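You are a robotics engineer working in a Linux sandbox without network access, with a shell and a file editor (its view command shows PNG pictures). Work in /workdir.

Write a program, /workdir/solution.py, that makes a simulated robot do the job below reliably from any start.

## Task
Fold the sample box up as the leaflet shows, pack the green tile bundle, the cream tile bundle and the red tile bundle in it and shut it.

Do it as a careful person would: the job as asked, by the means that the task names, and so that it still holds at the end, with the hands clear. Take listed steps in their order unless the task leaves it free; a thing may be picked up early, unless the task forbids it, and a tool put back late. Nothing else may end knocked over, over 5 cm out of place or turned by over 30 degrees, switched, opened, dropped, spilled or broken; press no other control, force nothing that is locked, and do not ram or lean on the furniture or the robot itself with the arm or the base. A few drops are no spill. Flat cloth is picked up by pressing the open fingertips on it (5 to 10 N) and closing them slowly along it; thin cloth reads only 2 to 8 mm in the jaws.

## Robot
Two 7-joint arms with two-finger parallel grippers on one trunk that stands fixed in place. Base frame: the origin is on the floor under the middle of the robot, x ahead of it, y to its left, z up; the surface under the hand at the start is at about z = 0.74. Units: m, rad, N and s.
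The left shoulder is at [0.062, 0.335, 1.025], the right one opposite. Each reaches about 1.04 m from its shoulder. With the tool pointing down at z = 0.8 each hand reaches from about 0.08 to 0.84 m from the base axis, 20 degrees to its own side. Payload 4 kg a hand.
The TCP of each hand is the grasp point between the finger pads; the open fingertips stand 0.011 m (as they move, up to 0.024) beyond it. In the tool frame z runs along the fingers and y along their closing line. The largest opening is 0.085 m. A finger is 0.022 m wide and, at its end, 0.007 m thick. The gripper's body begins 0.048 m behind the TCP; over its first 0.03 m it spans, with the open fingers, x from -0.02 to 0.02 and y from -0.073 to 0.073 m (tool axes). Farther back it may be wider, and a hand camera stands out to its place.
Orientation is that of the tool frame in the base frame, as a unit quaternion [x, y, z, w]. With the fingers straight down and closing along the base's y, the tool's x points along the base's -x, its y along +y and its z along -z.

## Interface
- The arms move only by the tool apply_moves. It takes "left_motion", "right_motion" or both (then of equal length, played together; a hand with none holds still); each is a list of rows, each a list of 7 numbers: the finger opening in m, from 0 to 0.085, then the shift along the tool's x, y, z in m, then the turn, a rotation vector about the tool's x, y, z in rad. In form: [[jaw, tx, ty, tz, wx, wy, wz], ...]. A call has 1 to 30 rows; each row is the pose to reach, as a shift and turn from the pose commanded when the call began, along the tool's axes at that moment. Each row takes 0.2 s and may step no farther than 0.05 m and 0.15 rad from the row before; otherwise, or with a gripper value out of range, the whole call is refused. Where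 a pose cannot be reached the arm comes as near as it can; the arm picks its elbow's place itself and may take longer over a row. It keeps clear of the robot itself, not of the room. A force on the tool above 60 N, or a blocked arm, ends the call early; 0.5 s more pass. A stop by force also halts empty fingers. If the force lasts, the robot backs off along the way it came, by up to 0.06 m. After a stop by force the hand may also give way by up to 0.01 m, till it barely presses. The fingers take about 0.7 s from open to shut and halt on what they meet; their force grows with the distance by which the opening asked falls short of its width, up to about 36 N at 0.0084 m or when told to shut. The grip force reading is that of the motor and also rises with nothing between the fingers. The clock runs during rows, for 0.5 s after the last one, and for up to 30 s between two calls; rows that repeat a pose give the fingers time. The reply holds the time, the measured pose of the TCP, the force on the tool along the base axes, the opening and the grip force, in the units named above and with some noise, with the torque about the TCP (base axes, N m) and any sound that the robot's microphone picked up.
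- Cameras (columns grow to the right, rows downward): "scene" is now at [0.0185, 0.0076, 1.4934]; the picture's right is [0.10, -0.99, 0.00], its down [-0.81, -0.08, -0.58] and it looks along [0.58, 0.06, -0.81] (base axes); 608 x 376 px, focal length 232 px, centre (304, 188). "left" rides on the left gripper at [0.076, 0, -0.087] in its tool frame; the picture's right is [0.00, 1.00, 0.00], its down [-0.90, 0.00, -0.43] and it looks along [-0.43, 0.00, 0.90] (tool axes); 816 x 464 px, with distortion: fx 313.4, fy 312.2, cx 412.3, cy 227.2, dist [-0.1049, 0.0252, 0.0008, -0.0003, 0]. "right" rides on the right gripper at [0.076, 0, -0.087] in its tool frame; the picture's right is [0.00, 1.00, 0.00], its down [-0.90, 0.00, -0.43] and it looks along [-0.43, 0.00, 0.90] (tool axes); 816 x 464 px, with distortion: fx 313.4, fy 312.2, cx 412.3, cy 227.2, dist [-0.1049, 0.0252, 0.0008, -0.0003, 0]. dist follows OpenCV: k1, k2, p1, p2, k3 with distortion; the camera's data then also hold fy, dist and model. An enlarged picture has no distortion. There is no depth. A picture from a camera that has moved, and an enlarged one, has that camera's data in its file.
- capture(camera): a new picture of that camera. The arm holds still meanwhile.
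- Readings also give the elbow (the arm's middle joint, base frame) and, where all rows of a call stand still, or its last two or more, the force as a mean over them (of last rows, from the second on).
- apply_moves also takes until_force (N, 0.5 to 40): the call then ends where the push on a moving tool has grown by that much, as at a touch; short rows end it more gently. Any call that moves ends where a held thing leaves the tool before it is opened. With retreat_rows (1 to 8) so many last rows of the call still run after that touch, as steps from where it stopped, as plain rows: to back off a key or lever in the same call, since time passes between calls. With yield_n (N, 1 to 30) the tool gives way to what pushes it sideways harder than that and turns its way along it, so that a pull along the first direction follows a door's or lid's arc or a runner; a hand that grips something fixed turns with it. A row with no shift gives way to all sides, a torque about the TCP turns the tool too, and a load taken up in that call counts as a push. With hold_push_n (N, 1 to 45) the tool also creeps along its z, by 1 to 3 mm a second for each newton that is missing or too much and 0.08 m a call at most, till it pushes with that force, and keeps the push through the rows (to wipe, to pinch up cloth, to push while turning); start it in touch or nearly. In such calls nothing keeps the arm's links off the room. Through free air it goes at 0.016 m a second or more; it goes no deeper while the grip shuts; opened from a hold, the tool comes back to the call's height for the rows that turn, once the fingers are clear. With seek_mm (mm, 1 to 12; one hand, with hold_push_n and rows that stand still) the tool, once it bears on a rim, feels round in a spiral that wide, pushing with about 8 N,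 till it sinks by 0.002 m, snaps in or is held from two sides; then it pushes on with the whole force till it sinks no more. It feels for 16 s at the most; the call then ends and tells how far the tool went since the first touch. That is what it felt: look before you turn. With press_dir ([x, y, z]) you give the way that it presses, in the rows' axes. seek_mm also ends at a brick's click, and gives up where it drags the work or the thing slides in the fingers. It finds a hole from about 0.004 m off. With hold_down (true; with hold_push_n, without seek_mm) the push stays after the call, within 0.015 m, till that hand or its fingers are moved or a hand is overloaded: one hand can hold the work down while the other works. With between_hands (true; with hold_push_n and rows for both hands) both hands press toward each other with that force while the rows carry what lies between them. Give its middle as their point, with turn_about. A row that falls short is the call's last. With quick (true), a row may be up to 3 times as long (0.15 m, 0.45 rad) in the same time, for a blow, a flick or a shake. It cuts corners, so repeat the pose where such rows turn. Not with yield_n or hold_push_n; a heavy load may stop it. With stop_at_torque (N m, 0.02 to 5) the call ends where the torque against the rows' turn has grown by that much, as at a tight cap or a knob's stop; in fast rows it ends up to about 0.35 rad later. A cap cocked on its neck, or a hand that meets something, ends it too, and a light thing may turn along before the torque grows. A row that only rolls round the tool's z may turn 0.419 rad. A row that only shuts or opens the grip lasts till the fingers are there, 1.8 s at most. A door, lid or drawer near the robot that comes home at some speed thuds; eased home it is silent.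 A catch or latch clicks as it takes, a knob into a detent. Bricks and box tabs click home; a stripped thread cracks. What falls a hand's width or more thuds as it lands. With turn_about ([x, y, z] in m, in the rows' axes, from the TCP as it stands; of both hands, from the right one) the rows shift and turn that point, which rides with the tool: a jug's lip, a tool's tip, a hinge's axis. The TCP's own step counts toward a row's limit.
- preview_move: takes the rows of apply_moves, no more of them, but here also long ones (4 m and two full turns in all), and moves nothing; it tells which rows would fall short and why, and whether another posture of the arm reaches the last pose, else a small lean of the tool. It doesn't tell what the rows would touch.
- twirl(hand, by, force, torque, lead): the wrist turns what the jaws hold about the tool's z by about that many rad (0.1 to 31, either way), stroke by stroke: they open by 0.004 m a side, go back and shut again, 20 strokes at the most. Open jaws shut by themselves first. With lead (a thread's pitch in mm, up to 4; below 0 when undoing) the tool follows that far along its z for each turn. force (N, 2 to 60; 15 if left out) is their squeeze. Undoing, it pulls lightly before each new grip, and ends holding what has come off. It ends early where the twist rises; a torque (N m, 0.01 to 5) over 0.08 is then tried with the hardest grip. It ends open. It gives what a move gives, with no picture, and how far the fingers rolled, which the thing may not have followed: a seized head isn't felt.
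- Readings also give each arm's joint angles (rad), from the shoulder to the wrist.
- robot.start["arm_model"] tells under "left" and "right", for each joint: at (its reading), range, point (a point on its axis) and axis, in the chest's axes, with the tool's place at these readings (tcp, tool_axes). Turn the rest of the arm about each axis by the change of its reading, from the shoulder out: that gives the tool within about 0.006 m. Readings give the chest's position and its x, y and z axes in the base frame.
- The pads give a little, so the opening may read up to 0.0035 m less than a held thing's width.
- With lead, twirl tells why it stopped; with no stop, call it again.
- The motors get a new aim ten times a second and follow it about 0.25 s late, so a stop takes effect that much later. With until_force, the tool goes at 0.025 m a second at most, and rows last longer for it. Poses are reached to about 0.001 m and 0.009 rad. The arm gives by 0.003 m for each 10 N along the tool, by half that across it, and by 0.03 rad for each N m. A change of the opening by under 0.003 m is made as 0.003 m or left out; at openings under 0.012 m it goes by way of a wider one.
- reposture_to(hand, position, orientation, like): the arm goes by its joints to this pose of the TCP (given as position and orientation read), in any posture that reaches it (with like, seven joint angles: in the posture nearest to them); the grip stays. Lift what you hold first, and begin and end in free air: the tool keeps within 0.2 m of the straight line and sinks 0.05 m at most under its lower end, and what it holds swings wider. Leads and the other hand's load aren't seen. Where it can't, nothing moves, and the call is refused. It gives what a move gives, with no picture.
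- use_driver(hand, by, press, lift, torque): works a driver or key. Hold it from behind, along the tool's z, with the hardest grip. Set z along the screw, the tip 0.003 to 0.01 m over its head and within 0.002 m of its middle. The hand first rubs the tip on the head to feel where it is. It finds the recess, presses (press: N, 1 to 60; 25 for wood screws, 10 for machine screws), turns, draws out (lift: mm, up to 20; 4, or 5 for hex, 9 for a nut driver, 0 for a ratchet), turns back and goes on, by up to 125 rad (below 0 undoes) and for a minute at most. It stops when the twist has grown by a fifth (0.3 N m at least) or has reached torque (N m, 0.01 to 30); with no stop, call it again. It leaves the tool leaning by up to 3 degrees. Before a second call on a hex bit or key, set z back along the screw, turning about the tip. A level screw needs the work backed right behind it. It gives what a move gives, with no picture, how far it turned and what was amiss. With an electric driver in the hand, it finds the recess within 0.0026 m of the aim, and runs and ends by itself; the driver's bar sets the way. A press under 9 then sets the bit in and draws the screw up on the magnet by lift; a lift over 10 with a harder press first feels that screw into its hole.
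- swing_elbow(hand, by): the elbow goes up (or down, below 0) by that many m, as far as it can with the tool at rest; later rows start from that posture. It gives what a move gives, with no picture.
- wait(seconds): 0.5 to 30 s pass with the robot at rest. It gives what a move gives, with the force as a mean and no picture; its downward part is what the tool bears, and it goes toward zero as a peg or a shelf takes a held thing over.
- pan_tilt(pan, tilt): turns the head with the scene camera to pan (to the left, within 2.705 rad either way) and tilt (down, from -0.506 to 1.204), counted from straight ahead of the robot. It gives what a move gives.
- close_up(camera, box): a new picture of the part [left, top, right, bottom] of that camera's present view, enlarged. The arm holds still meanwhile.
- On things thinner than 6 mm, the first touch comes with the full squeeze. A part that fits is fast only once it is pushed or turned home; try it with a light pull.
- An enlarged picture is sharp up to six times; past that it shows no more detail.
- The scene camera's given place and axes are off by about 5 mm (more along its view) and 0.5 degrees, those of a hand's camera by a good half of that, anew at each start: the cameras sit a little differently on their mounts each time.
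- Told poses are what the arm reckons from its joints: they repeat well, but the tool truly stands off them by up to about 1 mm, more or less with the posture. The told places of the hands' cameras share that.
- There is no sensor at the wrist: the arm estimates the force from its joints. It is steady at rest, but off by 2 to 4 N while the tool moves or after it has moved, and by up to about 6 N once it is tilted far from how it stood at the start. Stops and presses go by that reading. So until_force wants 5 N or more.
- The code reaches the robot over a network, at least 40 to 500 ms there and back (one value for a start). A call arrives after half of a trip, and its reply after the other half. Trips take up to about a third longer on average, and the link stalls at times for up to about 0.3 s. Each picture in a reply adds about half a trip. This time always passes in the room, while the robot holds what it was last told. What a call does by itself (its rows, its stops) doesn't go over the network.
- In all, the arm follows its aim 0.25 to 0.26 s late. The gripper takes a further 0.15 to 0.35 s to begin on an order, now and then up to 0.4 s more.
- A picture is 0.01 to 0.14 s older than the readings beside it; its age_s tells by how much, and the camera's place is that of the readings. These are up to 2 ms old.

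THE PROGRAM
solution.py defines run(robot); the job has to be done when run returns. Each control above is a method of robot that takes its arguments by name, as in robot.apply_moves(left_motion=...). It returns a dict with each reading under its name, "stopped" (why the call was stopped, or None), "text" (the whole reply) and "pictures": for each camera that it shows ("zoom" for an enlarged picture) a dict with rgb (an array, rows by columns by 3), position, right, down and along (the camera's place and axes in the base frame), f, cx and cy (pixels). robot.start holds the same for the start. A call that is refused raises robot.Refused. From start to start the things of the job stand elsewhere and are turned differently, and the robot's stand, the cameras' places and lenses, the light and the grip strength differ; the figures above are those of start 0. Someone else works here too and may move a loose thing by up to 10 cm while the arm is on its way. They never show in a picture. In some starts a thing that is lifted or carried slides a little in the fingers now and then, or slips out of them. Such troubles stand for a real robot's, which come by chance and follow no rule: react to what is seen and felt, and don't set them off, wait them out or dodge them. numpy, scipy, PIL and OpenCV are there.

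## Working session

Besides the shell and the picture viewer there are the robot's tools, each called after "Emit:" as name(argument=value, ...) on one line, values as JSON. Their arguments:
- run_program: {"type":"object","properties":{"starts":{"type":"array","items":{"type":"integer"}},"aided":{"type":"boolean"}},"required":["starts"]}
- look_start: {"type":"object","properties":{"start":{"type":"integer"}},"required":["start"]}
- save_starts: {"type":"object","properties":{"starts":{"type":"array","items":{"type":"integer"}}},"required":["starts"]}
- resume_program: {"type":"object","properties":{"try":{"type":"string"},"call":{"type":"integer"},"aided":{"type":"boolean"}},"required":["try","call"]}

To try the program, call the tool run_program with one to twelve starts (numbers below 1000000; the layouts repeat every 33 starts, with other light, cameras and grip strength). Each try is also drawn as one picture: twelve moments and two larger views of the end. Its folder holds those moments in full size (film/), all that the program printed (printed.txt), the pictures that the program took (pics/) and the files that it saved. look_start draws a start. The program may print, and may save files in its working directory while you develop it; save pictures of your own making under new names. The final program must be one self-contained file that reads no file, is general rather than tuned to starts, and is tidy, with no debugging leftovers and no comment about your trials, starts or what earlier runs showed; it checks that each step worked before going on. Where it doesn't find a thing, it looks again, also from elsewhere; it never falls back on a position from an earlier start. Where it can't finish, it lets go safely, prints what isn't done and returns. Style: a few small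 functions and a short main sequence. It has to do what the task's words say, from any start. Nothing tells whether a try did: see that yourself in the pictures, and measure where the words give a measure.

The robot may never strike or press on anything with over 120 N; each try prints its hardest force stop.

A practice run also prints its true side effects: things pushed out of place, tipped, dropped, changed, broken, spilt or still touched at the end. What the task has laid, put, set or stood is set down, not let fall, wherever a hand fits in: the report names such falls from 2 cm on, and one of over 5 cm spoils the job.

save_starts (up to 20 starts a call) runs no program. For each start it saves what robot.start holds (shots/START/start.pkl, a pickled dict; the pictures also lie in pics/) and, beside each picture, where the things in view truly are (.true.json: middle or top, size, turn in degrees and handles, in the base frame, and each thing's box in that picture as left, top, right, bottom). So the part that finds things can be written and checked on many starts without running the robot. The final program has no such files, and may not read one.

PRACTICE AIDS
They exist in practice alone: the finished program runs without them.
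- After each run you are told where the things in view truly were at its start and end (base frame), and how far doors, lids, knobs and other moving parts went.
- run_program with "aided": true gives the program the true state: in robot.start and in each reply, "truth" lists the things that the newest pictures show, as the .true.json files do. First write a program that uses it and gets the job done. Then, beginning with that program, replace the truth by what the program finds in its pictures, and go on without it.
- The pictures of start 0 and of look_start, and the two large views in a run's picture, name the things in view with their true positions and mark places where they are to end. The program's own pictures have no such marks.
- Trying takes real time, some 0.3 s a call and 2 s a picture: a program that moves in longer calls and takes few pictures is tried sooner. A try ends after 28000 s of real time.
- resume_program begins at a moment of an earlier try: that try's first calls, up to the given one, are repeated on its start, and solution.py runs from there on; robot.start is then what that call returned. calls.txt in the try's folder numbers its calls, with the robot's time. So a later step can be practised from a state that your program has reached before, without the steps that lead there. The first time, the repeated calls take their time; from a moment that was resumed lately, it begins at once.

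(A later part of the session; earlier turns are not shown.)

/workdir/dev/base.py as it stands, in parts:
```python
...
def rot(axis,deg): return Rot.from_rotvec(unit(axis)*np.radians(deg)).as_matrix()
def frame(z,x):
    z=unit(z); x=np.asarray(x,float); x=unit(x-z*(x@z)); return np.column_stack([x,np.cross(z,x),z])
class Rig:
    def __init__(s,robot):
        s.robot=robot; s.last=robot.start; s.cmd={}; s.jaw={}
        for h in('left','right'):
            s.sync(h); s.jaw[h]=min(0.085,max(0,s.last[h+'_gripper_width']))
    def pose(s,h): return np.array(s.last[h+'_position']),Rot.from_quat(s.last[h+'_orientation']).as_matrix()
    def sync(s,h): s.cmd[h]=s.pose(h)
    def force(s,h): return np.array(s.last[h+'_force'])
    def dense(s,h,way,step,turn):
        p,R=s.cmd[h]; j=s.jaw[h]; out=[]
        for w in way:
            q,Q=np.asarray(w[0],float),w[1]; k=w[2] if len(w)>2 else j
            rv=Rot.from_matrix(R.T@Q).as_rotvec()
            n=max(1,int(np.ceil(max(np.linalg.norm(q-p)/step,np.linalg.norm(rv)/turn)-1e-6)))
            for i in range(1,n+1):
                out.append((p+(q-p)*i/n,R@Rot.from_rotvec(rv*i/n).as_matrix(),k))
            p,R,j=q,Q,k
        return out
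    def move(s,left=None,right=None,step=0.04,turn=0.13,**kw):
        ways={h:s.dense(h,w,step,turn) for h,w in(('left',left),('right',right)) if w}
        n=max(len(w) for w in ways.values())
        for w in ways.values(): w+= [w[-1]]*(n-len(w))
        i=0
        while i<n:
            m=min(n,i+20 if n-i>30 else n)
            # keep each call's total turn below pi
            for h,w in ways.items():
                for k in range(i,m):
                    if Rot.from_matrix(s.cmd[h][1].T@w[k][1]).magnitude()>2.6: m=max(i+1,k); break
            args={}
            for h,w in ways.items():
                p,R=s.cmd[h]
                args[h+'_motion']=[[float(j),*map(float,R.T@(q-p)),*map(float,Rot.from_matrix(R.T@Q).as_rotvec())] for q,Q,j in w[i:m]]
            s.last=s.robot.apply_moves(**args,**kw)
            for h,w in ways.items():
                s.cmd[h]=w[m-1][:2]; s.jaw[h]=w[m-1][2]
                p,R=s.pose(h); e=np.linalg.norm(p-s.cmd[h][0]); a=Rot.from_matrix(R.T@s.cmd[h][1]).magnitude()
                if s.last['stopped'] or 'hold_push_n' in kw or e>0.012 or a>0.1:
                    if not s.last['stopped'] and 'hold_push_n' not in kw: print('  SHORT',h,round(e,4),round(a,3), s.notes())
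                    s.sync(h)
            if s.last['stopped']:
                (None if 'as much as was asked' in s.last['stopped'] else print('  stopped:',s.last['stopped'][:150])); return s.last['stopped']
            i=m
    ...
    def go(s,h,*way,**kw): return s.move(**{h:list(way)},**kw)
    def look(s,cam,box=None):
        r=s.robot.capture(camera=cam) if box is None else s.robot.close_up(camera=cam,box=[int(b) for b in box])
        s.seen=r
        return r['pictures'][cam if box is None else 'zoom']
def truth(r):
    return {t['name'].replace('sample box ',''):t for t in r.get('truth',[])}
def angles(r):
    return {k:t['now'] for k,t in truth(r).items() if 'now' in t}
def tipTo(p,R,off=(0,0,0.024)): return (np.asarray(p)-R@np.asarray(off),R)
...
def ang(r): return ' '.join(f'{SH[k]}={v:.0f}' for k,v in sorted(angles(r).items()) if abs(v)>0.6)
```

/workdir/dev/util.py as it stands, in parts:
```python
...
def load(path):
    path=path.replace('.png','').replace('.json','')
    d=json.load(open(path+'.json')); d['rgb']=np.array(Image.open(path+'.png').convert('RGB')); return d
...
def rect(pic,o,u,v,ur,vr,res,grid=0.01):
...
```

```bash
cd /workdir/dev; python3 - <<'EOF'
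s=open('base.py').read()
s=s.replace("""            rv=Rot.from_matrix(R.T@Q).as_rotvec()
            n=max(1,int(np.ceil(max(np.linalg.norm(q-p)/step,np.linalg.norm(rv)/turn)-1e-6)))
            for i in range(1,n+1):
                out.append((p+(q-p)*i/n,R@Rot.from_rotvec(rv*i/n).as_matrix(),k))
""","""            a,b=split(h,R),split(h,Q)
            n=max(1,int(np.ceil(max(np.linalg.norm(q-p)/step,np.linalg.norm(b-a)*1.05/turn)-1e-6)))
            for i in range(1,n+1):
                out.append((p+(q-p)*i/n,join(a+(b-a)*i/n),k))
""")
s=s.replace("class Rig:","""DOWN=np.diag([1.0,-1,-1])
def split(h,R):
    ax=np.cross(-Z,R[:,2]); n=np.linalg.norm(ax); t=ax*(np.arctan2(n,-R[2,2])/n if n>1e-9 else 0)
    x=Rot.from_rotvec(-t).apply(R[:,0]); mid=0.45 if h=='right' else 0.12
    return np.array([t[0],t[1],(np.arctan2(x[1],x[0])-mid+np.pi)%(2*np.pi)-np.pi+mid])
def join(a): return (Rot.from_rotvec([a[0],a[1],0])*Rot.from_rotvec([0,0,a[2]])).as_matrix()@DOWN
class Rig:""")
open('base.py','w').write(s)
EOF
cat > e2.py <<'EOF'
def run(robot):
    g=Rig(robot); T=truth(robot.start); b=T['sample box']
    o=np.array([*b['centre'][:2],0.74]); B=rot(Z,b['yaw'])
    W=lambda x,y,z:o+B@[x,y,z]
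    def tip(h):
        p,R=g.pose(h); return np.round(1000*B.T@(p+R@[0,0,0.024]-o),1)
    RL=frame(B@[0,0.2,-1],B@[-1,-0.5,0]); RR=frame(B@[0,0,-1],B@[0,1,0])
    g.move(left=[(*tipTo(W(0,-0.05,0.2),RL),0)],right=[(*tipTo(W(0.145,0.05,0.2),RR),0)])
    g.move(left=[tipTo(W(0,-0.05,0.008),RL)],right=[tipTo(W(0.148,0.05,0.012),RR)])
    g.go('left',*[g.cmd['left']]*4,hold_push_n=30,hold_down=True)
    print('L',tip('left'),g.force('left'))
    for z in(0.002,0.001,0,-0.001,-0.002,0.0):
        g.go('right',*[tipTo(W(0.148,0.05,z),RR)]*3); print(z,tip('right'),g.force('right'))
    for x in (141,140,139,138,137,136):
        g.go('right',*[tipTo(W(x/1000,0.05,z),RR)]*3); print(x,tip('right'),g.force('right'),g.force('left'),tip('left'))
    g.look('left')
    r=0.136-0.007-0.0815
    for a in(5,10,20,35,50,70,90,110):
        ar=np.radians(a)
        rr=r-a/90*0.004
        g.go('right',tipTo(W(0.0815+0.007+rr*np.cos(ar),0.05,z+min(rr*np.sin(ar),0.035)),RR),step=0.004)
        g.look('left'); print(a,ang(g.seen),tip('right'),g.force('right'))
    g.go('right',tipTo(W(0.15,0.05,0.05),RR),step=0.01)
    for i in range(2):
        g.look('left'); print(a,ang(g.seen),g.force('right'),g.force('left'))
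        robot.wait(seconds=20)
EOF
cat base.py e2.py > ../solution.py
```

```text
(no output)
```

Emit:
run_program(starts=[7], aided=true)

```text
start 7: the program ran to its end; ended at 90 s after 38 calls; force stops 0; side effects: sb box is still touched; picture: runs/009_start7/film.png
truly, at the start (base frame, m): sample box middle [0.57, 0.118, 0.741], turned 177.0 degrees; green tile bundle middle [0.436, 0.445, 0.749], turned -169.0 degrees; sample box inside top [0.57, 0.116, 0.743], turned 177.0 degrees; cream tile bundle middle [0.699, 0.339, 0.749], turned 15.0 degrees; red tile bundle middle [0.713, -0.296, 0.749], turned 161.0 degrees; sample box lid middle [0.558, -0.101, 0.741], turned to 0.0 degrees (shut 90.0, open 0.0); sample box right lid wing middle [0.461, -0.099, 0.741], turned to 0.0 degrees (shut 90.0, open 0.0); sample box lid flap middle [0.552, -0.204, 0.741], turned to 0.0 degrees (shut 90.0, open 0.0); sample box left lid wing middle [0.654, -0.11, 0.741], turned to 0.0 degrees (shut 90.0, open 0.0); sample box back wall middle [0.564, 0.006, 0.741], turned to -0.0 degrees (shut 90.0, open 0.0); sample box right back ear middle [0.457, 0.012, 0.741], turned to 0.0 degrees (shut 90.0, open 0.0); sample box left back ear middle [0.671, 0.0, 0.741], turned to 0.0 degrees (shut 90.0, open 0.0); sample box inner wall middle [0.579, 0.287, 0.741], turned to -0.0 degrees (shut 90.0, open 0.0); sample box right front ear middle [0.469, 0.236, 0.741], turned to -0.0 degrees (shut 90.0, open 0.0); sample box wall top middle [0.578, 0.259, 0.741], turned to -0.0 degrees (shut 90.0, open 0.0); sample box front wall middle [0.576, 0.23, 0.741], turned to -0.0 degrees (shut 90.0, open 0.0)
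truly, at the end (base frame, m): sample box middle [0.574, 0.115, 0.741], turned 177.0 degrees; green tile bundle middle [0.436, 0.445, 0.749], turned -169.0 degrees; sample box inside top [0.574, 0.114, 0.743], turned 177.0 degrees; cream tile bundle middle [0.699, 0.339, 0.749], turned 15.0 degrees; sample box front wall middle [0.581, 0.227, 0.742], turned to 0.1 degrees (shut 90.0, open 0.0); sample box wall top middle [0.582, 0.256, 0.742], turned to -0.0 degrees (shut 90.0, open 0.0); sample box right side middle [0.467, 0.122, 0.742], turned to 0.3 degrees (shut 90.0, open 0.0); sample box right back ear middle [0.46, 0.01, 0.742], turned to -0.0 degrees (shut 90.0, open 0.0); sample box inner wall middle [0.584, 0.285, 0.742], turned to -0.0 degrees (shut 90.0, open 0.0); sample box left side middle [0.681, 0.109, 0.742], turned to 0.0 degrees (shut 90.0, open 0.0); sample box left front ear middle [0.687, 0.221, 0.742], turned to 0.1 degrees (shut 90.0, open 0.0); sample box right front ear middle [0.474, 0.234, 0.742], turned to 0.0 degrees (shut 90.0, open 0.0); sample box back wall middle [0.567, 0.003, 0.741], turned to 0.0 degrees (shut 90.0, open 0.0); sample box right lid wing middle [0.464, -0.101, 0.742], turned to -0.0 degrees (shut 90.0, open 0.0); sample box left back ear middle [0.674, -0.003, 0.742], turned to 0.0 degrees (shut 90.0, open 0.0); sample box lid middle [0.561, -0.104, 0.742], turned to -0.0 degrees (shut 90.0, open 0.0)
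truly, parts that move: sample box lid turns from 90 (shut) to 0 (open) degrees: 0 at the start, 0 to 0 on the way, -0 at the end; sample box right lid wing turns from 90 (shut) to 0 (open) degrees: 0 at the start, 0 to 0 on the way, -0 at the end; sample box lid flap turns from 90 (shut) to 0 (open) degrees: 0 at the start, 0 to 0 on the way, 0 at the end; sample box left lid wing turns from 90 (shut) to 0 (open) degrees: 0 at the start, 0 to 0 on the way, 0 at the end; sample box back wall turns from 90 (shut) to 0 (open) degrees: -0 at the start, -0 to -0 on the way, 0 at the end; sample box right back ear turns from 90 (shut) to 0 (open) degrees: 0 at the start, 0 to 0 on the way, -0 at the end; sample box left back ear turns from 90 (shut) to 0 (open) degrees: 0 at the start, 0 to 0 on the way, 0 at the end; sample box inner wall turns from 90 (shut) to 0 (open) degrees: -0 at the start, -0 to -0 on the way, -0 at the end
L [ -1.6 -48.7   2.5] [-10.7   5.9  27.7]
0.002 [148.5  50.    2.2] [-0.4 -0.7  1.4]
0.001 [148.9  49.9   0.7] [-0.1 -0.2  0.9]
0 [148.3  49.7   0.2] [-0.2 -0.2  1. ]
-0.001 [148.7  49.8  -0.2] [ 0.7 -0.3  1.7]
-0.002 [148.8  49.7  -0.2] [-0.7 -0.1  4.3]
0.0 [148.7  50.4   0.5] [ 0.3 -0.4  0.5]
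141 [141.5  49.9   0.4] [-0.1 -0.5  0.8] [-10.5   5.7  28.8] [ -2.1 -48.4   2.7]
140 [140.3  50.3   0.2] [ 0.2 -0.8  0.9] [-10.4   5.6  28.8] [ -2.2 -48.3   2.7]
139 [139.4  49.8   0.5] [ 0.5 -1.1  1.1] [-10.    5.5  28.8] [ -2.2 -48.3   2.7]
138 [138.8  50.2   0.5] [-0.1 -0.6  1.1] [-10.1   5.6  28.4] [ -2.3 -48.3   2.7]
137 [137.9  49.9   0.5] [-0.1 -0.6  1. ] [-10.    5.4  28.6] [ -2.4 -48.3   2.6]
136 [136.6  49.6   0.2] [ 0.2 -0.9  0.6] [-9.6  5.4 28.5] [ -2.4 -48.3   2.6]
5  [136.1  49.9   4.1] [ 0.1 -1.2 -0.7]
10  [134.8  50.6   8.1] [-0.2 -0.6 -0.5]
20  [132.7  49.8  15.8] [-1.  -1.4 -1. ]
35  [126.2  50.3  27.1] [-0.7 -2.5 -2.2]
50  [118.1  50.1  34.7] [-1.  -1.6 -1.4]
70  [104.1  50.5  34.7] [-0.4 -2.4 -1.3]
90  [89.1 49.8 34.7] [-1.  -2.3  0. ]
110  [74.  49.6 35.7] [-3.2 -1.4 -0.1]
110  [ 1.3 -0.7  1.8] [-9.1  4.9 29.4]
110  [ 1.3 -0.7  1.8] [-9.1  4.9 29.4]
```

```bash
cd /workdir/dev; cat > e2.py <<'EOF'
def run(robot):
    g=Rig(robot); T=truth(robot.start); b=T['sample box']
    o=np.array([*b['centre'][:2],0.74]); B=rot(Z,b['yaw'])
    W=lambda x,y,z:o+B@[x,y,z]
    def tip(h):
        p,R=g.pose(h); return np.round(1000*B.T@(p+R@[0,0,0.024]-o),1)
    def c(): return np.round(1000*B.T@(np.array(truth(g.last)['sample box']['centre'])-o))[:2]
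    RL=frame(B@[0,0.0,-1],B@[-1,-0.5,0]); RR=frame(B@[0,0,-1],B@[0,1,0])
    g.move(left=[(*tipTo(W(0,-0.05,0.2),RL),0)],right=[(*tipTo(W(0.145,0.05,0.2),RR),0)])
    g.move(left=[tipTo(W(0,-0.05,0.008),RL)],right=[tipTo(W(0.148,0.05,0.012),RR)])
    for z in(0.002,0,-0.002,-0.004,-0.006):
        g.go('left',*[tipTo(W(0,-0.05,z),RL)]*3); print(z,tip('left'),g.force('left'),c())
    z=-0.0005
    g.go('right',*[tipTo(W(0.148,0.05,z),RR)]*3)
    for x in (140,138,137,136,135,134,133,132):
        g.go('right',*[tipTo(W(x/1000,0.05,z),RR)]*3); print(x,tip('right'),g.force('right'),g.force('left'),tip('left'),c())
        if g.force('right')[0]<-4: break
    g.look('left')
    r=x/1000-0.007-0.0815; x0=0.0815+0.007+c()[0]/1000; r-=c()[0]/1000
    for a in(5,10,20,35,50,70,90,110):
        ar=np.radians(a)
        rr=r-a/90*0.004
        g.go('right',tipTo(W(x0+rr*np.cos(ar),0.05,z+min(rr*np.sin(ar),0.035)),RR),step=0.004)
        print(a,ang(g.last),tip('right'),g.force('right'))
    g.go('right',tipTo(W(0.15,0.05,0.05),RR),step=0.01)
    for i in range(2):
        g.look('left'); print(a,ang(g.seen),g.force('right'),g.force('left'))
        robot.wait(seconds=20)
EOF
cat base.py e2.py > ../solution.py
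```

```text
(no output)
```

Emit:
run_program(starts=[7], aided=true)

```text
start 7: the program ran to its end; ended at 83 s after 28 calls; force stops 0; side effects: sb box is still touched; picture: runs/010_start7/film.png
truly, at the start (base frame, m): sample box middle [0.57, 0.118, 0.741], turned 177.0 degrees; green tile bundle middle [0.436, 0.445, 0.749], turned -169.0 degrees; sample box inside top [0.57, 0.116, 0.743], turned 177.0 degrees; cream tile bundle middle [0.699, 0.339, 0.749], turned 15.0 degrees; red tile bundle middle [0.713, -0.296, 0.749], turned 161.0 degrees; sample box lid middle [0.558, -0.101, 0.741], turned to 0.0 degrees (shut 90.0, open 0.0); sample box right lid wing middle [0.461, -0.099, 0.741], turned to 0.0 degrees (shut 90.0, open 0.0); sample box lid flap middle [0.552, -0.204, 0.741], turned to 0.0 degrees (shut 90.0, open 0.0); sample box left lid wing middle [0.654, -0.11, 0.741], turned to 0.0 degrees (shut 90.0, open 0.0); sample box back wall middle [0.564, 0.006, 0.741], turned to -0.0 degrees (shut 90.0, open 0.0); sample box right back ear middle [0.457, 0.012, 0.741], turned to 0.0 degrees (shut 90.0, open 0.0); sample box left back ear middle [0.671, 0.0, 0.741], turned to 0.0 degrees (shut 90.0, open 0.0); sample box inner wall middle [0.579, 0.287, 0.741], turned to -0.0 degrees (shut 90.0, open 0.0); sample box right front ear middle [0.469, 0.236, 0.741], turned to -0.0 degrees (shut 90.0, open 0.0); sample box wall top middle [0.578, 0.259, 0.741], turned to -0.0 degrees (shut 90.0, open 0.0); sample box front wall middle [0.576, 0.23, 0.741], turned to -0.0 degrees (shut 90.0, open 0.0)
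truly, at the end (base frame, m): sample box middle [0.572, 0.117, 0.741], turned 177.0 degrees; green tile bundle middle [0.436, 0.445, 0.749], turned -169.0 degrees; sample box inside top [0.572, 0.116, 0.743], turned 177.0 degrees; cream tile bundle middle [0.699, 0.339, 0.749], turned 15.0 degrees; sample box front wall middle [0.578, 0.229, 0.741], turned to 0.0 degrees (shut 90.0, open 0.0); sample box wall top middle [0.58, 0.258, 0.742], turned to -0.0 degrees (shut 90.0, open 0.0); sample box right side middle [0.465, 0.123, 0.742], turned to 1.0 degrees (shut 90.0, open 0.0); sample box right back ear middle [0.459, 0.011, 0.742], turned to 0.0 degrees (shut 90.0, open 0.0); sample box left side middle [0.679, 0.112, 0.741], turned to 0.0 degrees (shut 90.0, open 0.0); sample box inner wall middle [0.581, 0.287, 0.742], turned to -0.0 degrees (shut 90.0, open 0.0); sample box left front ear middle [0.685, 0.224, 0.742], turned to 0.0 degrees (shut 90.0, open 0.0); sample box right front ear middle [0.471, 0.235, 0.742], turned to 0.0 degrees (shut 90.0, open 0.0); sample box back wall middle [0.566, 0.005, 0.741], turned to 0.0 degrees (shut 90.0, open 0.0); sample box right lid wing middle [0.463, -0.1, 0.742], turned to 0.0 degrees (shut 90.0, open 0.0); sample box left back ear middle [0.673, 0.0, 0.742], turned to 0.0 degrees (shut 90.0, open 0.0); sample box lid middle [0.56, -0.102, 0.741], turned to -0.0 degrees (shut 90.0, open 0.0)
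truly, parts that move: sample box lid turns from 90 (shut) to 0 (open) degrees: 0 at the start, 0 to 0 on the way, -0 at the end; sample box right lid wing turns from 90 (shut) to 0 (open) degrees: 0 at the start, 0 to 0 on the way, 0 at the end; sample box lid flap turns from 90 (shut) to 0 (open) degrees: 0 at the start, 0 to 0 on the way, 0 at the end; sample box left lid wing turns from 90 (shut) to 0 (open) degrees: 0 at the start, 0 to 0 on the way, 0 at the end; sample box back wall turns from 90 (shut) to 0 (open) degrees: -0 at the start, -0 to -0 on the way, 0 at the end; sample box right back ear turns from 90 (shut) to 0 (open) degrees: 0 at the start, 0 to 0 on the way, 0 at the end; sample box left back ear turns from 90 (shut) to 0 (open) degrees: 0 at the start, 0 to 0 on the way, 0 at the end; sample box inner wall turns from 90 (shut) to 0 (open) degrees: -0 at the start, -0 to -0 on the way, -0 at the end
0.002 [ -0.2 -50.2   2.4] [-0.2  0.3  0.2] [0. 0.]
0 [ -0.3 -50.2   2.3] [-0.9  0.6  3.2] [0. 0.]
-0.002 [ -0.3 -50.2   2.2] [-2.   1.   6.8] [0. 0.]
-0.004 [ -0.4 -50.2   2.1] [-3.2  1.4 10.4] [0. 0.]
-0.006 [ -0.4 -50.2   2.1] [-4.5  1.9 14. ] [0. 0.]
140 [140.4  50.4  -0.3] [-0.5 -1.4  0.2] [-4.3  1.8 13.8] [ -0.5 -50.1   2.1] [0. 0.]
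138 [138.9  49.6   0. ] [-1.6 -0.8  2. ] [-4.2  1.8 14. ] [ -0.5 -50.1   2.1] [0. 0.]
137 [137.7  50.7  -0.1] [-2.9 -1.4  0.1] [-4.3  1.9 13.7] [ -0.6 -50.1   2.1] [0. 0.]
136 [136.8  50.2  -0.1] [-4.  -1.9  1.4] [-3.6  1.1 13.3] [ -1.1 -49.9   2. ] [-1.  1.]
135 [136.2  50.2  -0.2] [-4.1 -1.9  0.7] [-2.8  1.1 12.8] [ -1.6 -49.9   2. ] [-1.  1.]
5 RS=3 [135.9  50.2   3.1] [-3.4 -1.4 -1.8]
10 RS=1 [134.3  50.    7.7] [-0.9 -0.5 -1.2]
20 RS=1 [130.8  49.8  15.9] [ 0.2 -0.9 -1.2]
35 RS=1 [125.   49.7  26.4] [-1.7 -1.3 -0.9]
50 RS=1 [116.7  50.1  35. ] [-1.   0.  -0.2]
70 RS=1 [102.6  50.3  34.6] [-0.8 -0.4  0.1]
90 RS=1 [87.8 50.4 34.8] [-1.2 -0.9 -0.4]
110 RS=1 [72.6 49.9 35. ] [-0.9 -0.6 -0.5]
110 RS=1 [ 2.1 -1.4 -0.5] [-2.   0.8 12.5]
110 RS=1 [ 2.1 -1.4 -0.5] [-2.   0.8 12.5]
```

```bash
cd /workdir/dev; cat > e2.py <<'EOF'
def run(robot):
    g=Rig(robot); T=truth(robot.start); b=T['sample box']
    o=np.array([*b['centre'][:2],0.74]); B=rot(Z,b['yaw'])
    W=lambda x,y,z:o+B@[x,y,z]
    def tip(h):
        p,R=g.pose(h); return np.round(1000*B.T@(p+R@[0,0,0.024]-o),1)
    def c(): return np.round(1000*B.T@(np.array(truth(g.last)['sample box']['centre'])-o))[:2]
    RL=frame(B@[0,0.0,-1],B@[-1,-0.5,0]); RR=frame(B@[0,0,-1],B@[0,1,0])
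    g.move(left=[(*tipTo(W(0,-0.05,0.2),RL),0)],right=[(*tipTo(W(0.145,0.05,0.2),RR),0)])
    g.move(left=[tipTo(W(0,-0.05,0.008),RL)],right=[tipTo(W(0.148,0.05,0.012),RR)])
    g.go('left',tipTo(W(0,-0.05,0.002),RL),tipTo(W(0.008,-0.052,-0.014),RL),step=0.004); print(tip('left'),g.force('left'),c())
    g.look('left')
    for comp,tilt in((5,0),(8,0),(8,5),(8,-5),(11,0)):
        RR=frame(B@[-np.tan(np.radians(tilt)),0,-1],B@[0,1,0])
        z=-0.001; x=0.1328+0.0065-comp/1000
        g.go('right',tipTo(W(0.148,0.05,0.04),RR),tipTo(W(0.148,0.05,z),RR),step=0.02)
        g.go('right',tipTo(W(x,0.05,z),RR),step=0.004); print(comp,tilt,tip('right'),g.force('right'),g.force('left'),c())
        r=x-0.0065-0.0815; x0=0.0815+0.0065
        way=[tipTo(W(x0+r*np.cos(ar),0.05,z+r*np.sin(ar)),RR) for ar in np.radians([8,16,24,32,40])]
        g.go('right',*way); print(ang(g.last),tip('right'),g.force('right'))
        if angles(g.last)['right side']>15: break
    for a in(60,75,90):
        g.go('right',tipTo(W(x0+0.03/np.tan(np.radians(a)),0.05,0.03),RR),step=0.005)
        print(a,ang(g.last),tip('right'),g.force('right'))
    g.look('left')
    g.go('right',tipTo(W(0.14,0.05,0.03),RR),step=0.01)
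    for i in range(2):
        print(ang(g.last),g.force('right'),g.force('left'))
        g.last=robot.wait(seconds=10)
    for x in(0.075,0.06,0.05,0.04):
        g.go('right',tipTo(W(x,0.05,0.03),RR),step=0.01); print(x,ang(g.last),tip('right'),g.force('right'))
        g.go('right',tipTo(W(0.13,0.05,0.03),RR),step=0.01); print('  back',ang(g.last))
    g.look('left')
EOF
cat base.py e2.py > ../solution.py
```

```text
(no output)
```

Emit:
run_program(starts=[7], aided=true)

```text
start 7: the program ran to its end; ended at 87 s after 36 calls; force stops 0; side effects: sb box is still touched; picture: runs/011_start7/film.png
truly, at the start (base frame, m): sample box middle [0.57, 0.118, 0.741], turned 177.0 degrees; green tile bundle middle [0.436, 0.445, 0.749], turned -169.0 degrees; sample box inside top [0.57, 0.116, 0.743], turned 177.0 degrees; cream tile bundle middle [0.699, 0.339, 0.749], turned 15.0 degrees; red tile bundle middle [0.713, -0.296, 0.749], turned 161.0 degrees; sample box lid middle [0.558, -0.101, 0.741], turned to 0.0 degrees (shut 90.0, open 0.0); sample box right lid wing middle [0.461, -0.099, 0.741], turned to 0.0 degrees (shut 90.0, open 0.0); sample box lid flap middle [0.552, -0.204, 0.741], turned to 0.0 degrees (shut 90.0, open 0.0); sample box left lid wing middle [0.654, -0.11, 0.741], turned to 0.0 degrees (shut 90.0, open 0.0); sample box back wall middle [0.564, 0.006, 0.741], turned to -0.0 degrees (shut 90.0, open 0.0); sample box right back ear middle [0.457, 0.012, 0.741], turned to 0.0 degrees (shut 90.0, open 0.0); sample box left back ear middle [0.671, 0.0, 0.741], turned to 0.0 degrees (shut 90.0, open 0.0); sample box inner wall middle [0.579, 0.287, 0.741], turned to -0.0 degrees (shut 90.0, open 0.0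); sample box right front ear middle [0.469, 0.236, 0.741], turned to -0.0 degrees (shut 90.0, open 0.0); sample box wall top middle [0.578, 0.259, 0.741], turned to -0.0 degrees (shut 90.0, open 0.0); sample box front wall middle [0.576, 0.23, 0.741], turned to -0.0 degrees (shut 90.0, open 0.0)
truly, at the end (base frame, m): sample box middle [0.572, 0.118, 0.741], turned 178.0 degrees; green tile bundle middle [0.436, 0.445, 0.749], turned -169.0 degrees; sample box inside top [0.572, 0.116, 0.743], turned 178.0 degrees; cream tile bundle middle [0.699, 0.339, 0.749], turned 15.0 degrees; sample box front wall middle [0.575, 0.23, 0.742], turned to 0.1 degrees (shut 90.0, open 0.0); sample box right side middle [0.465, 0.121, 0.741], turned to 0.0 degrees (shut 90.0, open 0.0); sample box right back ear middle [0.462, 0.009, 0.742], turned to 0.1 degrees (shut 90.0, open 0.0); sample box wall top middle [0.576, 0.259, 0.742], turned to -0.0 degrees (shut 90.0, open 0.0); sample box inner wall middle [0.577, 0.287, 0.742], turned to -0.0 degrees (shut 90.0, open 0.0); sample box left side middle [0.679, 0.115, 0.742], turned to 0.0 degrees (shut 90.0, open 0.0); sample box left front ear middle [0.682, 0.227, 0.742], turned to 0.0 degrees (shut 90.0, open 0.0); sample box right front ear middle [0.468, 0.233, 0.742], turned to 0.1 degrees (shut 90.0, open 0.0); sample box back wall middle [0.569, 0.005, 0.741], turned to 0.0 degrees (shut 90.0, open 0.0); sample box right lid wing middle [0.469, -0.102, 0.742], turned to -0.0 degrees (shut 90.0, open 0.0); sample box left back ear middle [0.676, 0.003, 0.742], turned to 0.0 degrees (shut 90.0, open 0.0); sample box lid middle [0.566, -0.101, 0.742], turned to -0.0 degrees (shut 90.0, open 0.0)
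truly, parts that move: sample box lid turns from 90 (shut) to 0 (open) degrees: 0 at the start, 0 to 0 on the way, -0 at the end; sample box right lid wing turns from 90 (shut) to 0 (open) degrees: 0 at the start, 0 to 0 on the way, -0 at the end; sample box lid flap turns from 90 (shut) to 0 (open) degrees: 0 at the start, 0 to 0 on the way, 0 at the end; sample box left lid wing turns from 90 (shut) to 0 (open) degrees: 0 at the start, 0 to 0 on the way, 0 at the end; sample box back wall turns from 90 (shut) to 0 (open) degrees: -0 at the start, -0 to -0 on the way, 0 at the end; sample box right back ear turns from 90 (shut) to 0 (open) degrees: 0 at the start, 0 to 0.1 on the way, 0.1 at the end; sample box left back ear turns from 90 (shut) to 0 (open) degrees: 0 at the start, 0 to 0 on the way, 0 at the end; sample box inner wall turns from 90 (shut) to 0 (open) degrees: -0 at the start, -0 to -0 on the way, -0 at the end
  SHORT left 0.0179 0.02 ["left joints allow a turn about the tool's z of: [4.538, -1.571]"]
[ -0.3 -50.3   2. ] [ 1.8 -0.3 23.3] [0. 0.]
5 0 [137.4  49.6   0. ] [-6.4 -0.2  2.4] [ 1.8 -0.2 23.4] [0. 0.]
 [123.6  50.9  28.8] [-0.1  0.6  0.3]
8 0 [137.6  50.3  -0.1] [-8.8 -2.7  5.9] [ 2.  -0.3 23.2] [0. 0.]
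 [121.2  49.9  27.2] [ 0.4 -0.9 -0.7]
8 5 [133.   49.4   2. ] [-4.7 -1.5  6.9] [ 2.9 -0.5 23.1] [-1. -0.]
 [120.9  50.4  27. ] [-0.1 -1.3 -0.2]
8 -5 [136.3  50.2   0.1] [-9.  -1.6  6.2] [ 3.1 -0.7 22.7] [-1. -0.]
 [120.8  50.3  27.1] [ 0.4 -0.8 -1. ]
11 0 [135.8  49.6   0. ] [-11.6  -2.8   4.8] [ 3.1 -0.6 22.8] [-1. -0.]
 [119.   50.   24.9] [ 1.  -1.8 -1.3]
60  [105.4  49.9  30.2] [-0.7 -1.4  0.1]
75  [96.2 50.5 29.4] [-0.4 -0.2  0.6]
90  [88.3 50.1 30. ] [-1.7 -0.2  0.3]
 [ 0.  -0.1  1.7] [ 3.6 -0.9 22.5]
 [-0.1 -0.1  1.5] [ 3.5 -0.7 22.7]
0.075  [75.1 50.4 30.1] [0.4 0.  1.2]
  back 
0.06  [60.  50.7 30. ] [-0.8 -0.9  0. ]
  back 
0.05  [50.8 50.6 30. ] [ 1.  -0.6  1.2]
  back 
0.04  [40.2 50.2 29.2] [ 0.  -0.9  0.8]
  back
```

```bash
cd /workdir/dev; sed -i "s/e>0.012 or a>0.1/(e>0.012 or a>0.1) and 'out of reach' in s.last['text']/" base.py; cat > e2.py <<'EOF'
def run(robot):
    g=Rig(robot); T=truth(robot.start); b=T['sample box']
    o=np.array([*b['centre'][:2],0.74]); B=rot(Z,b['yaw'])
    W=lambda x,y,z:o+B@[x,y,z]
    def tip(h,off=(0,0,0.024)):
        p,R=g.pose(h); return np.round(1000*B.T@(p+R@off-o),1)
    def c(): return np.round(1000*B.T@(np.array(truth(g.last)['sample box']['centre'])-o))[:2]
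    RL=frame(B@[0,0.0,-1],B@[-1,-0.5,0]); RR=frame(B@[0,0,-1],B@[0,1,0])
    g.move(left=[(*tipTo(W(0,-0.06,0.2),RL),0)],right=[(*tipTo(W(0.145,0.06,0.2),RR),0)])
    g.move(left=[tipTo(W(0,-0.06,0.008),RL)],right=[tipTo(W(0.148,0.06,0.04),RR)])
    g.go('left',tipTo(W(0,-0.06,0.002),RL),tipTo(W(0.008,-0.062,-0.014),RL),step=0.004); print(tip('left'),g.force('left'),c())
    g.look('left')
    for mode,comp,tilt in(('pad',1.5,5),('pad',3,5),('pad',6,5),('side',1.5,0),('side',3,0),('side',6,0),('side',3,5)):
        if mode=='pad':
            RR=frame(B@[-np.tan(np.radians(tilt)),0,-1],B@[0,1,0]); sg=np.sign(RR[:,1]@B[:,0]); off=(0,sg*0.0425,0.011); jaw=0.085
        else:
            RR=frame(B@[-np.tan(np.radians(tilt)),0,-1],B@[-1,0,0]); off=(0.011,0,0.024); jaw=0
        z=0; x=0.1328-comp/1000
        g.go('right',(*tipTo(W(0.14,0.06,0.04),RR,off),jaw),tipTo(W(0.14,0.06,0.01),RR,off),step=0.02)
        g.go('right',tipTo(W(0.14,0.06,-0.005),RR,off),until_force=5); z=tip('right',off)[2]/1000
        g.go('right',tipTo(W(0.14,0.06,z),RR,off),tipTo(W(x,0.06,z),RR,off),step=0.004); print(mode,comp,tilt,z,tip('right',off),g.force('right'),c())
        r=x-0.0815; x0=0.0815
        for a in(4,8,16,30):
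            ar=np.radians(a)
            g.go('right',tipTo(W(x0+r*np.cos(ar),0.06,z+r*np.sin(ar)),RR,off)); print('   ',a,ang(g.last),tip('right',off),g.force('right'))
            if angles(g.last)['right side']<a/3: break
        else: break
EOF
cat base.py e2.py > ../solution.py
```

```text
(no output)
```

Emit:
run_program(starts=[7], aided=true)

```text
start 7: the program ran to its end; ended at 57 s after 33 calls; force stops 0; side effects: sb box is still touched; picture: runs/012_start7/film.png
truly, at the start (base frame, m): sample box middle [0.57, 0.118, 0.741], turned 177.0 degrees; green tile bundle middle [0.436, 0.445, 0.749], turned -169.0 degrees; sample box inside top [0.57, 0.116, 0.743], turned 177.0 degrees; cream tile bundle middle [0.699, 0.339, 0.749], turned 15.0 degrees; red tile bundle middle [0.713, -0.296, 0.749], turned 161.0 degrees; sample box lid middle [0.558, -0.101, 0.741], turned to 0.0 degrees (shut 90.0, open 0.0); sample box right lid wing middle [0.461, -0.099, 0.741], turned to 0.0 degrees (shut 90.0, open 0.0); sample box lid flap middle [0.552, -0.204, 0.741], turned to 0.0 degrees (shut 90.0, open 0.0); sample box left lid wing middle [0.654, -0.11, 0.741], turned to 0.0 degrees (shut 90.0, open 0.0); sample box back wall middle [0.564, 0.006, 0.741], turned to -0.0 degrees (shut 90.0, open 0.0); sample box right back ear middle [0.457, 0.012, 0.741], turned to 0.0 degrees (shut 90.0, open 0.0); sample box left back ear middle [0.671, 0.0, 0.741], turned to 0.0 degrees (shut 90.0, open 0.0); sample box inner wall middle [0.579, 0.287, 0.741], turned to -0.0 degrees (shut 90.0, open 0.0); sample box right front ear middle [0.469, 0.236, 0.741], turned to -0.0 degrees (shut 90.0, open 0.0); sample box wall top middle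 [0.578, 0.259, 0.741], turned to -0.0 degrees (shut 90.0, open 0.0); sample box front wall middle [0.576, 0.23, 0.741], turned to -0.0 degrees (shut 90.0, open 0.0)
truly, at the end (base frame, m): sample box middle [0.577, 0.118, 0.741], turned 177.0 degrees; green tile bundle middle [0.436, 0.445, 0.749], turned -169.0 degrees; sample box inside top [0.577, 0.116, 0.743], turned 177.0 degrees; cream tile bundle middle [0.699, 0.339, 0.749], turned 15.0 degrees; sample box front wall middle [0.582, 0.23, 0.741], turned to 0.0 degrees (shut 90.0, open 0.0); sample box right back ear middle [0.465, 0.011, 0.742], turned to 0.1 degrees (shut 90.0, open 0.0); sample box right side middle [0.47, 0.122, 0.741], turned to -0.0 degrees (shut 90.0, open 0.0); sample box wall top middle [0.583, 0.259, 0.741], turned to -0.0 degrees (shut 90.0, open 0.0); sample box inner wall middle [0.584, 0.287, 0.741], turned to 0.0 degrees (shut 90.0, open 0.0); sample box right front ear middle [0.475, 0.235, 0.742], turned to 0.0 degrees (shut 90.0, open 0.0); sample box left front ear middle [0.689, 0.225, 0.742], turned to 0.0 degrees (shut 90.0, open 0.0); sample box left side middle [0.684, 0.113, 0.742], turned to 0.0 degrees (shut 90.0, open 0.0); sample box back wall middle [0.572, 0.005, 0.741], turned to 0.0 degrees (shut 90.0, open 0.0); sample box right lid wing middle [0.47, -0.1, 0.742], turned to 0.0 degrees (shut 90.0, open 0.0); sample box left back ear middle [0.679, 0.001, 0.742], turned to 0.0 degrees (shut 90.0, open 0.0); sample box lid middle [0.567, -0.101, 0.741], turned to -0.0 degrees (shut 90.0, open 0.0)
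truly, parts that move: sample box lid turns from 90 (shut) to 0 (open) degrees: 0 at the start, 0 to 0 on the way, -0 at the end; sample box right lid wing turns from 90 (shut) to 0 (open) degrees: 0 at the start, 0 to 0 on the way, 0 at the end; sample box lid flap turns from 90 (shut) to 0 (open) degrees: 0 at the start, 0 to 0 on the way, 0 at the end; sample box left lid wing turns from 90 (shut) to 0 (open) degrees: 0 at the start, 0 to 0 on the way, 0 at the end; sample box back wall turns from 90 (shut) to 0 (open) degrees: -0 at the start, -0 to -0 on the way, 0 at the end; sample box right back ear turns from 90 (shut) to 0 (open) degrees: 0 at the start, 0 to 0.1 on the way, 0.1 at the end; sample box left back ear turns from 90 (shut) to 0 (open) degrees: 0 at the start, 0 to 0 on the way, 0 at the end; sample box inner wall turns from 90 (shut) to 0 (open) degrees: -0 at the start, -0 to -0 on the way, 0 at the end
[ -0.3 -59.8   2. ] [ 1.7 -1.  22.3] [0. 0.]
pad 1.5 5 0.0003 [131.9  59.5  -0.1] [-0.1 -0.5  2.3] [0. 0.]
    4  [131.9  59.7   2.9] [ 0.9 -1.3  0. ]
pad 3 5 0.0003 [130.4  60.2   0.1] [-1.4 -0.6  2.1] [-1. -0.]
    4  [129.2  60.2   3.4] [-0.9 -0.8  0.9]
pad 6 5 0.0003 [127.1  59.4   0.1] [-1.  -1.4  1.2] [-4.  1.]
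    4  [126.8  59.9   3.4] [ 0.3 -1.5 -1.1]
side 1.5 0 -0.0002 [131.2  59.5  -0.3] [-0.2 -0.6  0.1] [-7. -0.]
    4  [131.4  59.7   3.1] [ 0.  -0.9 -1.9]
side 3 0 -0.0001 [129.5  60.1  -0.2] [-0.4 -1.   0. ] [-7. -0.]
    4  [129.5  60.2   3. ] [-0.7 -1.2 -0.7]
side 6 0 -0.0001 [126.2  60.1  -0.2] [-0.7  0.2  0.6] [-7. -0.]
    4  [126.7  59.9   3. ] [-0.1 -0.5  0.2]
side 3 5 0.0016 [129.4  59.7   1.7] [-0.7 -0.9  0.9] [-7. -0.]
    4  [129.4  59.3   4.9] [-1.  -0.4  0. ]
```

```bash
cd /workdir/dev; python3 - <<'EOF'
s=open('e2.py').read()
s=s.replace("        g.go('right',tipTo(W(0.14,0.06,-0.005),RR,off),until_force=5); z=tip('right',off)[2]/1000\n","        z=-0.0005+0.0016*(tilt>0 and mode=='side')\n")
s=s.replace("z,tip('right',off),g.force('right'),c())","z,tip('right',off),g.force('right'),g.force('left'),c())")
s=s.replace("('pad',1.5,5),('pad',3,5),('pad',6,5),('side',1.5,0),('side',3,0),('side',6,0),('side',3,5)","('side',3,0),('side',6,0),('side',3,5),('pad',3,5),('pad',6,5)")
open('e2.py','w').write(s)
EOF
cat base.py e2.py > ../solution.py
```

```text
(no output)
```

Emit:
run_program(starts=[7], aided=true)

```text
start 7: the program ran to its end; ended at 52 s after 30 calls; force stops 0; side effects: sb box is still touched; picture: runs/013_start7/film.png
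truly, at the start (base frame, m): sample box middle [0.57, 0.118, 0.741], turned 177.0 degrees; green tile bundle middle [0.436, 0.445, 0.749], turned -169.0 degrees; sample box inside top [0.57, 0.116, 0.743], turned 177.0 degrees; cream tile bundle middle [0.699, 0.339, 0.749], turned 15.0 degrees; red tile bundle middle [0.713, -0.296, 0.749], turned 161.0 degrees; sample box lid middle [0.558, -0.101, 0.741], turned to 0.0 degrees (shut 90.0, open 0.0); sample box right lid wing middle [0.461, -0.099, 0.741], turned to 0.0 degrees (shut 90.0, open 0.0); sample box lid flap middle [0.552, -0.204, 0.741], turned to 0.0 degrees (shut 90.0, open 0.0); sample box left lid wing middle [0.654, -0.11, 0.741], turned to 0.0 degrees (shut 90.0, open 0.0); sample box back wall middle [0.564, 0.006, 0.741], turned to -0.0 degrees (shut 90.0, open 0.0); sample box right back ear middle [0.457, 0.012, 0.741], turned to 0.0 degrees (shut 90.0, open 0.0); sample box left back ear middle [0.671, 0.0, 0.741], turned to 0.0 degrees (shut 90.0, open 0.0); sample box inner wall middle [0.579, 0.287, 0.741], turned to -0.0 degrees (shut 90.0, open 0.0); sample box right front ear middle [0.469, 0.236, 0.741], turned to -0.0 degrees (shut 90.0, open 0.0); sample box wall top middle [0.578, 0.259, 0.741], turned to -0.0 degrees (shut 90.0, open 0.0); sample box front wall middle [0.576, 0.23, 0.741], turned to -0.0 degrees (shut 90.0, open 0.0)
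truly, at the end (base frame, m): sample box middle [0.57, 0.118, 0.741], turned 177.0 degrees; green tile bundle middle [0.436, 0.445, 0.749], turned -169.0 degrees; sample box inside top [0.57, 0.116, 0.743], turned 177.0 degrees; cream tile bundle middle [0.699, 0.339, 0.749], turned 15.0 degrees; sample box front wall middle [0.576, 0.23, 0.741], turned to 0.0 degrees (shut 90.0, open 0.0); sample box right back ear middle [0.458, 0.011, 0.742], turned to 0.0 degrees (shut 90.0, open 0.0); sample box right side middle [0.463, 0.123, 0.741], turned to 0.0 degrees (shut 90.0, open 0.0); sample box wall top middle [0.577, 0.259, 0.742], turned to -0.0 degrees (shut 90.0, open 0.0); sample box back wall middle [0.565, 0.006, 0.741], turned to 0.0 degrees (shut 90.0, open 0.0); sample box inner wall middle [0.578, 0.287, 0.742], turned to -0.0 degrees (shut 90.0, open 0.0); sample box left front ear middle [0.682, 0.225, 0.742], turned to 0.0 degrees (shut 90.0, open 0.0); sample box right front ear middle [0.469, 0.235, 0.741], turned to 0.0 degrees (shut 90.0, open 0.0); sample box left side middle [0.677, 0.113, 0.741], turned to 0.0 degrees (shut 90.0, open 0.0); sample box right lid wing middle [0.463, -0.1, 0.742], turned to 0.0 degrees (shut 90.0, open 0.0); sample box lid middle [0.56, -0.101, 0.741], turned to -0.0 degrees (shut 90.0, open 0.0); sample box left back ear middle [0.672, 0.001, 0.742], turned to 0.0 degrees (shut 90.0, open 0.0)
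truly, parts that move: sample box lid turns from 90 (shut) to 0 (open) degrees: 0 at the start, 0 to 0 on the way, -0 at the end; sample box right lid wing turns from 90 (shut) to 0 (open) degrees: 0 at the start, 0 to 0 on the way, 0 at the end; sample box lid flap turns from 90 (shut) to 0 (open) degrees: 0 at the start, 0 to 0 on the way, 0 at the end; sample box left lid wing turns from 90 (shut) to 0 (open) degrees: 0 at the start, 0 to 0 on the way, 0 at the end; sample box back wall turns from 90 (shut) to 0 (open) degrees: -0 at the start, -0 to -0 on the way, 0 at the end; sample box right back ear turns from 90 (shut) to 0 (open) degrees: 0 at the start, 0 to 0 on the way, 0 at the end; sample box left back ear turns from 90 (shut) to 0 (open) degrees: 0 at the start, 0 to 0 on the way, 0 at the end; sample box inner wall turns from 90 (shut) to 0 (open) degrees: -0 at the start, -0 to -0 on the way, -0 at the end
[ -0.3 -59.8   2. ] [ 1.7 -1.  22.3] [0. 0.]
side 3 0 -0.0005 [131.8  60.1  -0.1] [-3.9 -1.1  3.9] [ 3.3 -1.  21.7] [0. 0.]
    4 RS=2 [132.2  60.    1.8] [-3.3  0.1  0. ]
    8 RS=4 [131.9  60.8   4.5] [-3.8  0.1  0.4]
    16  [127.9  60.   13.2] [-1.5 -1.3  0.5]
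side 6 0 -0.0005 [131.7  60.3  -0.4] [-7.3 -1.   5.1] [ 3.6 -1.  21.6] [0. 0.]
    4 RS=2 [131.6  60.2   1.1] [-6.2 -0.4  1.1]
    8 RS=4 [131.6  60.5   3.4] [-5.8 -0.5 -0.3]
    16 RS=9 [130.6  60.6   8.9] [-7.1 -1.2 -1.7]
    30  [120.8  60.5  22.9] [-0.7 -1.3 -1.1]
side 3 5 0.0011 [131.1  60.2   1.7] [-3.6 -1.4  3. ] [ 3.7 -0.7 21.6] [0. 0.]
    4 RS=2 [131.1  60.3   4.2] [-2.5 -0.7 -1.5]
    8 RS=1 [129.5  60.3   7.9] [ 0.  -1.1 -0.2]
pad 3 5 -0.0005 [130.7  59.9   0. ] [-2.7 -2.3  2.8] [ 3.5 -0.9 21.6] [0. 0.]
    4 RS=3 [130.7  60.4   2.7] [-2.4 -1.4 -1.8]
    8 RS=1 [129.3  60.3   6.5] [-0.8 -0.9 -0.6]
pad 6 5 -0.0005 [130.8  60.3   0.1] [-7.3 -0.3  3.4] [ 3.6 -0.7 21.6] [0. 0.]
    4 RS=2 [130.5  60.4   0.8] [-6.5 -0.2 -0.1]
    8 RS=5 [130.3  60.6   4.1] [-5.4 -0.2 -1.5]
    16 RS=10 [129.3  60.7   9.6] [-6.5  0.  -2.8]
    30  [121.   60.5  22.2] [-0.8 -0.2 -0.4]
```

```bash
cd /workdir/dev; python3 - <<'EOF'
from util import *
import pickle
W=Image.new('RGB',(4*400,5*250))
for s in range(20):
    d=pickle.load(open(f'/workdir/shots/{s}/start.pkl','rb'))
    im=rect(d['pictures']['scene'],[0,0,0.74],[0,-1,0],[-1,0,0],(-0.8,0.8),(-1.2,-0.2),0.004,0)
    for x in(0.3,0.4,0.5,0.8): cv2.line(im,(0,int((1.2-x)/0.004)),(400,int((1.2-x)/0.004)),(0,0,255) if x!=0.4 else (0,255,0),1)
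    cv2.line(im,(200,0),(200,250),(0,0,255),1); cv2.putText(im,str(s),(5,20),0,0.7,(255,255,0),2)
    W.paste(Image.fromarray(im),((s%4)*400,(s//4)*250))
W.save('/tmp/a.png')
EOF
```

```text
(no output)
```

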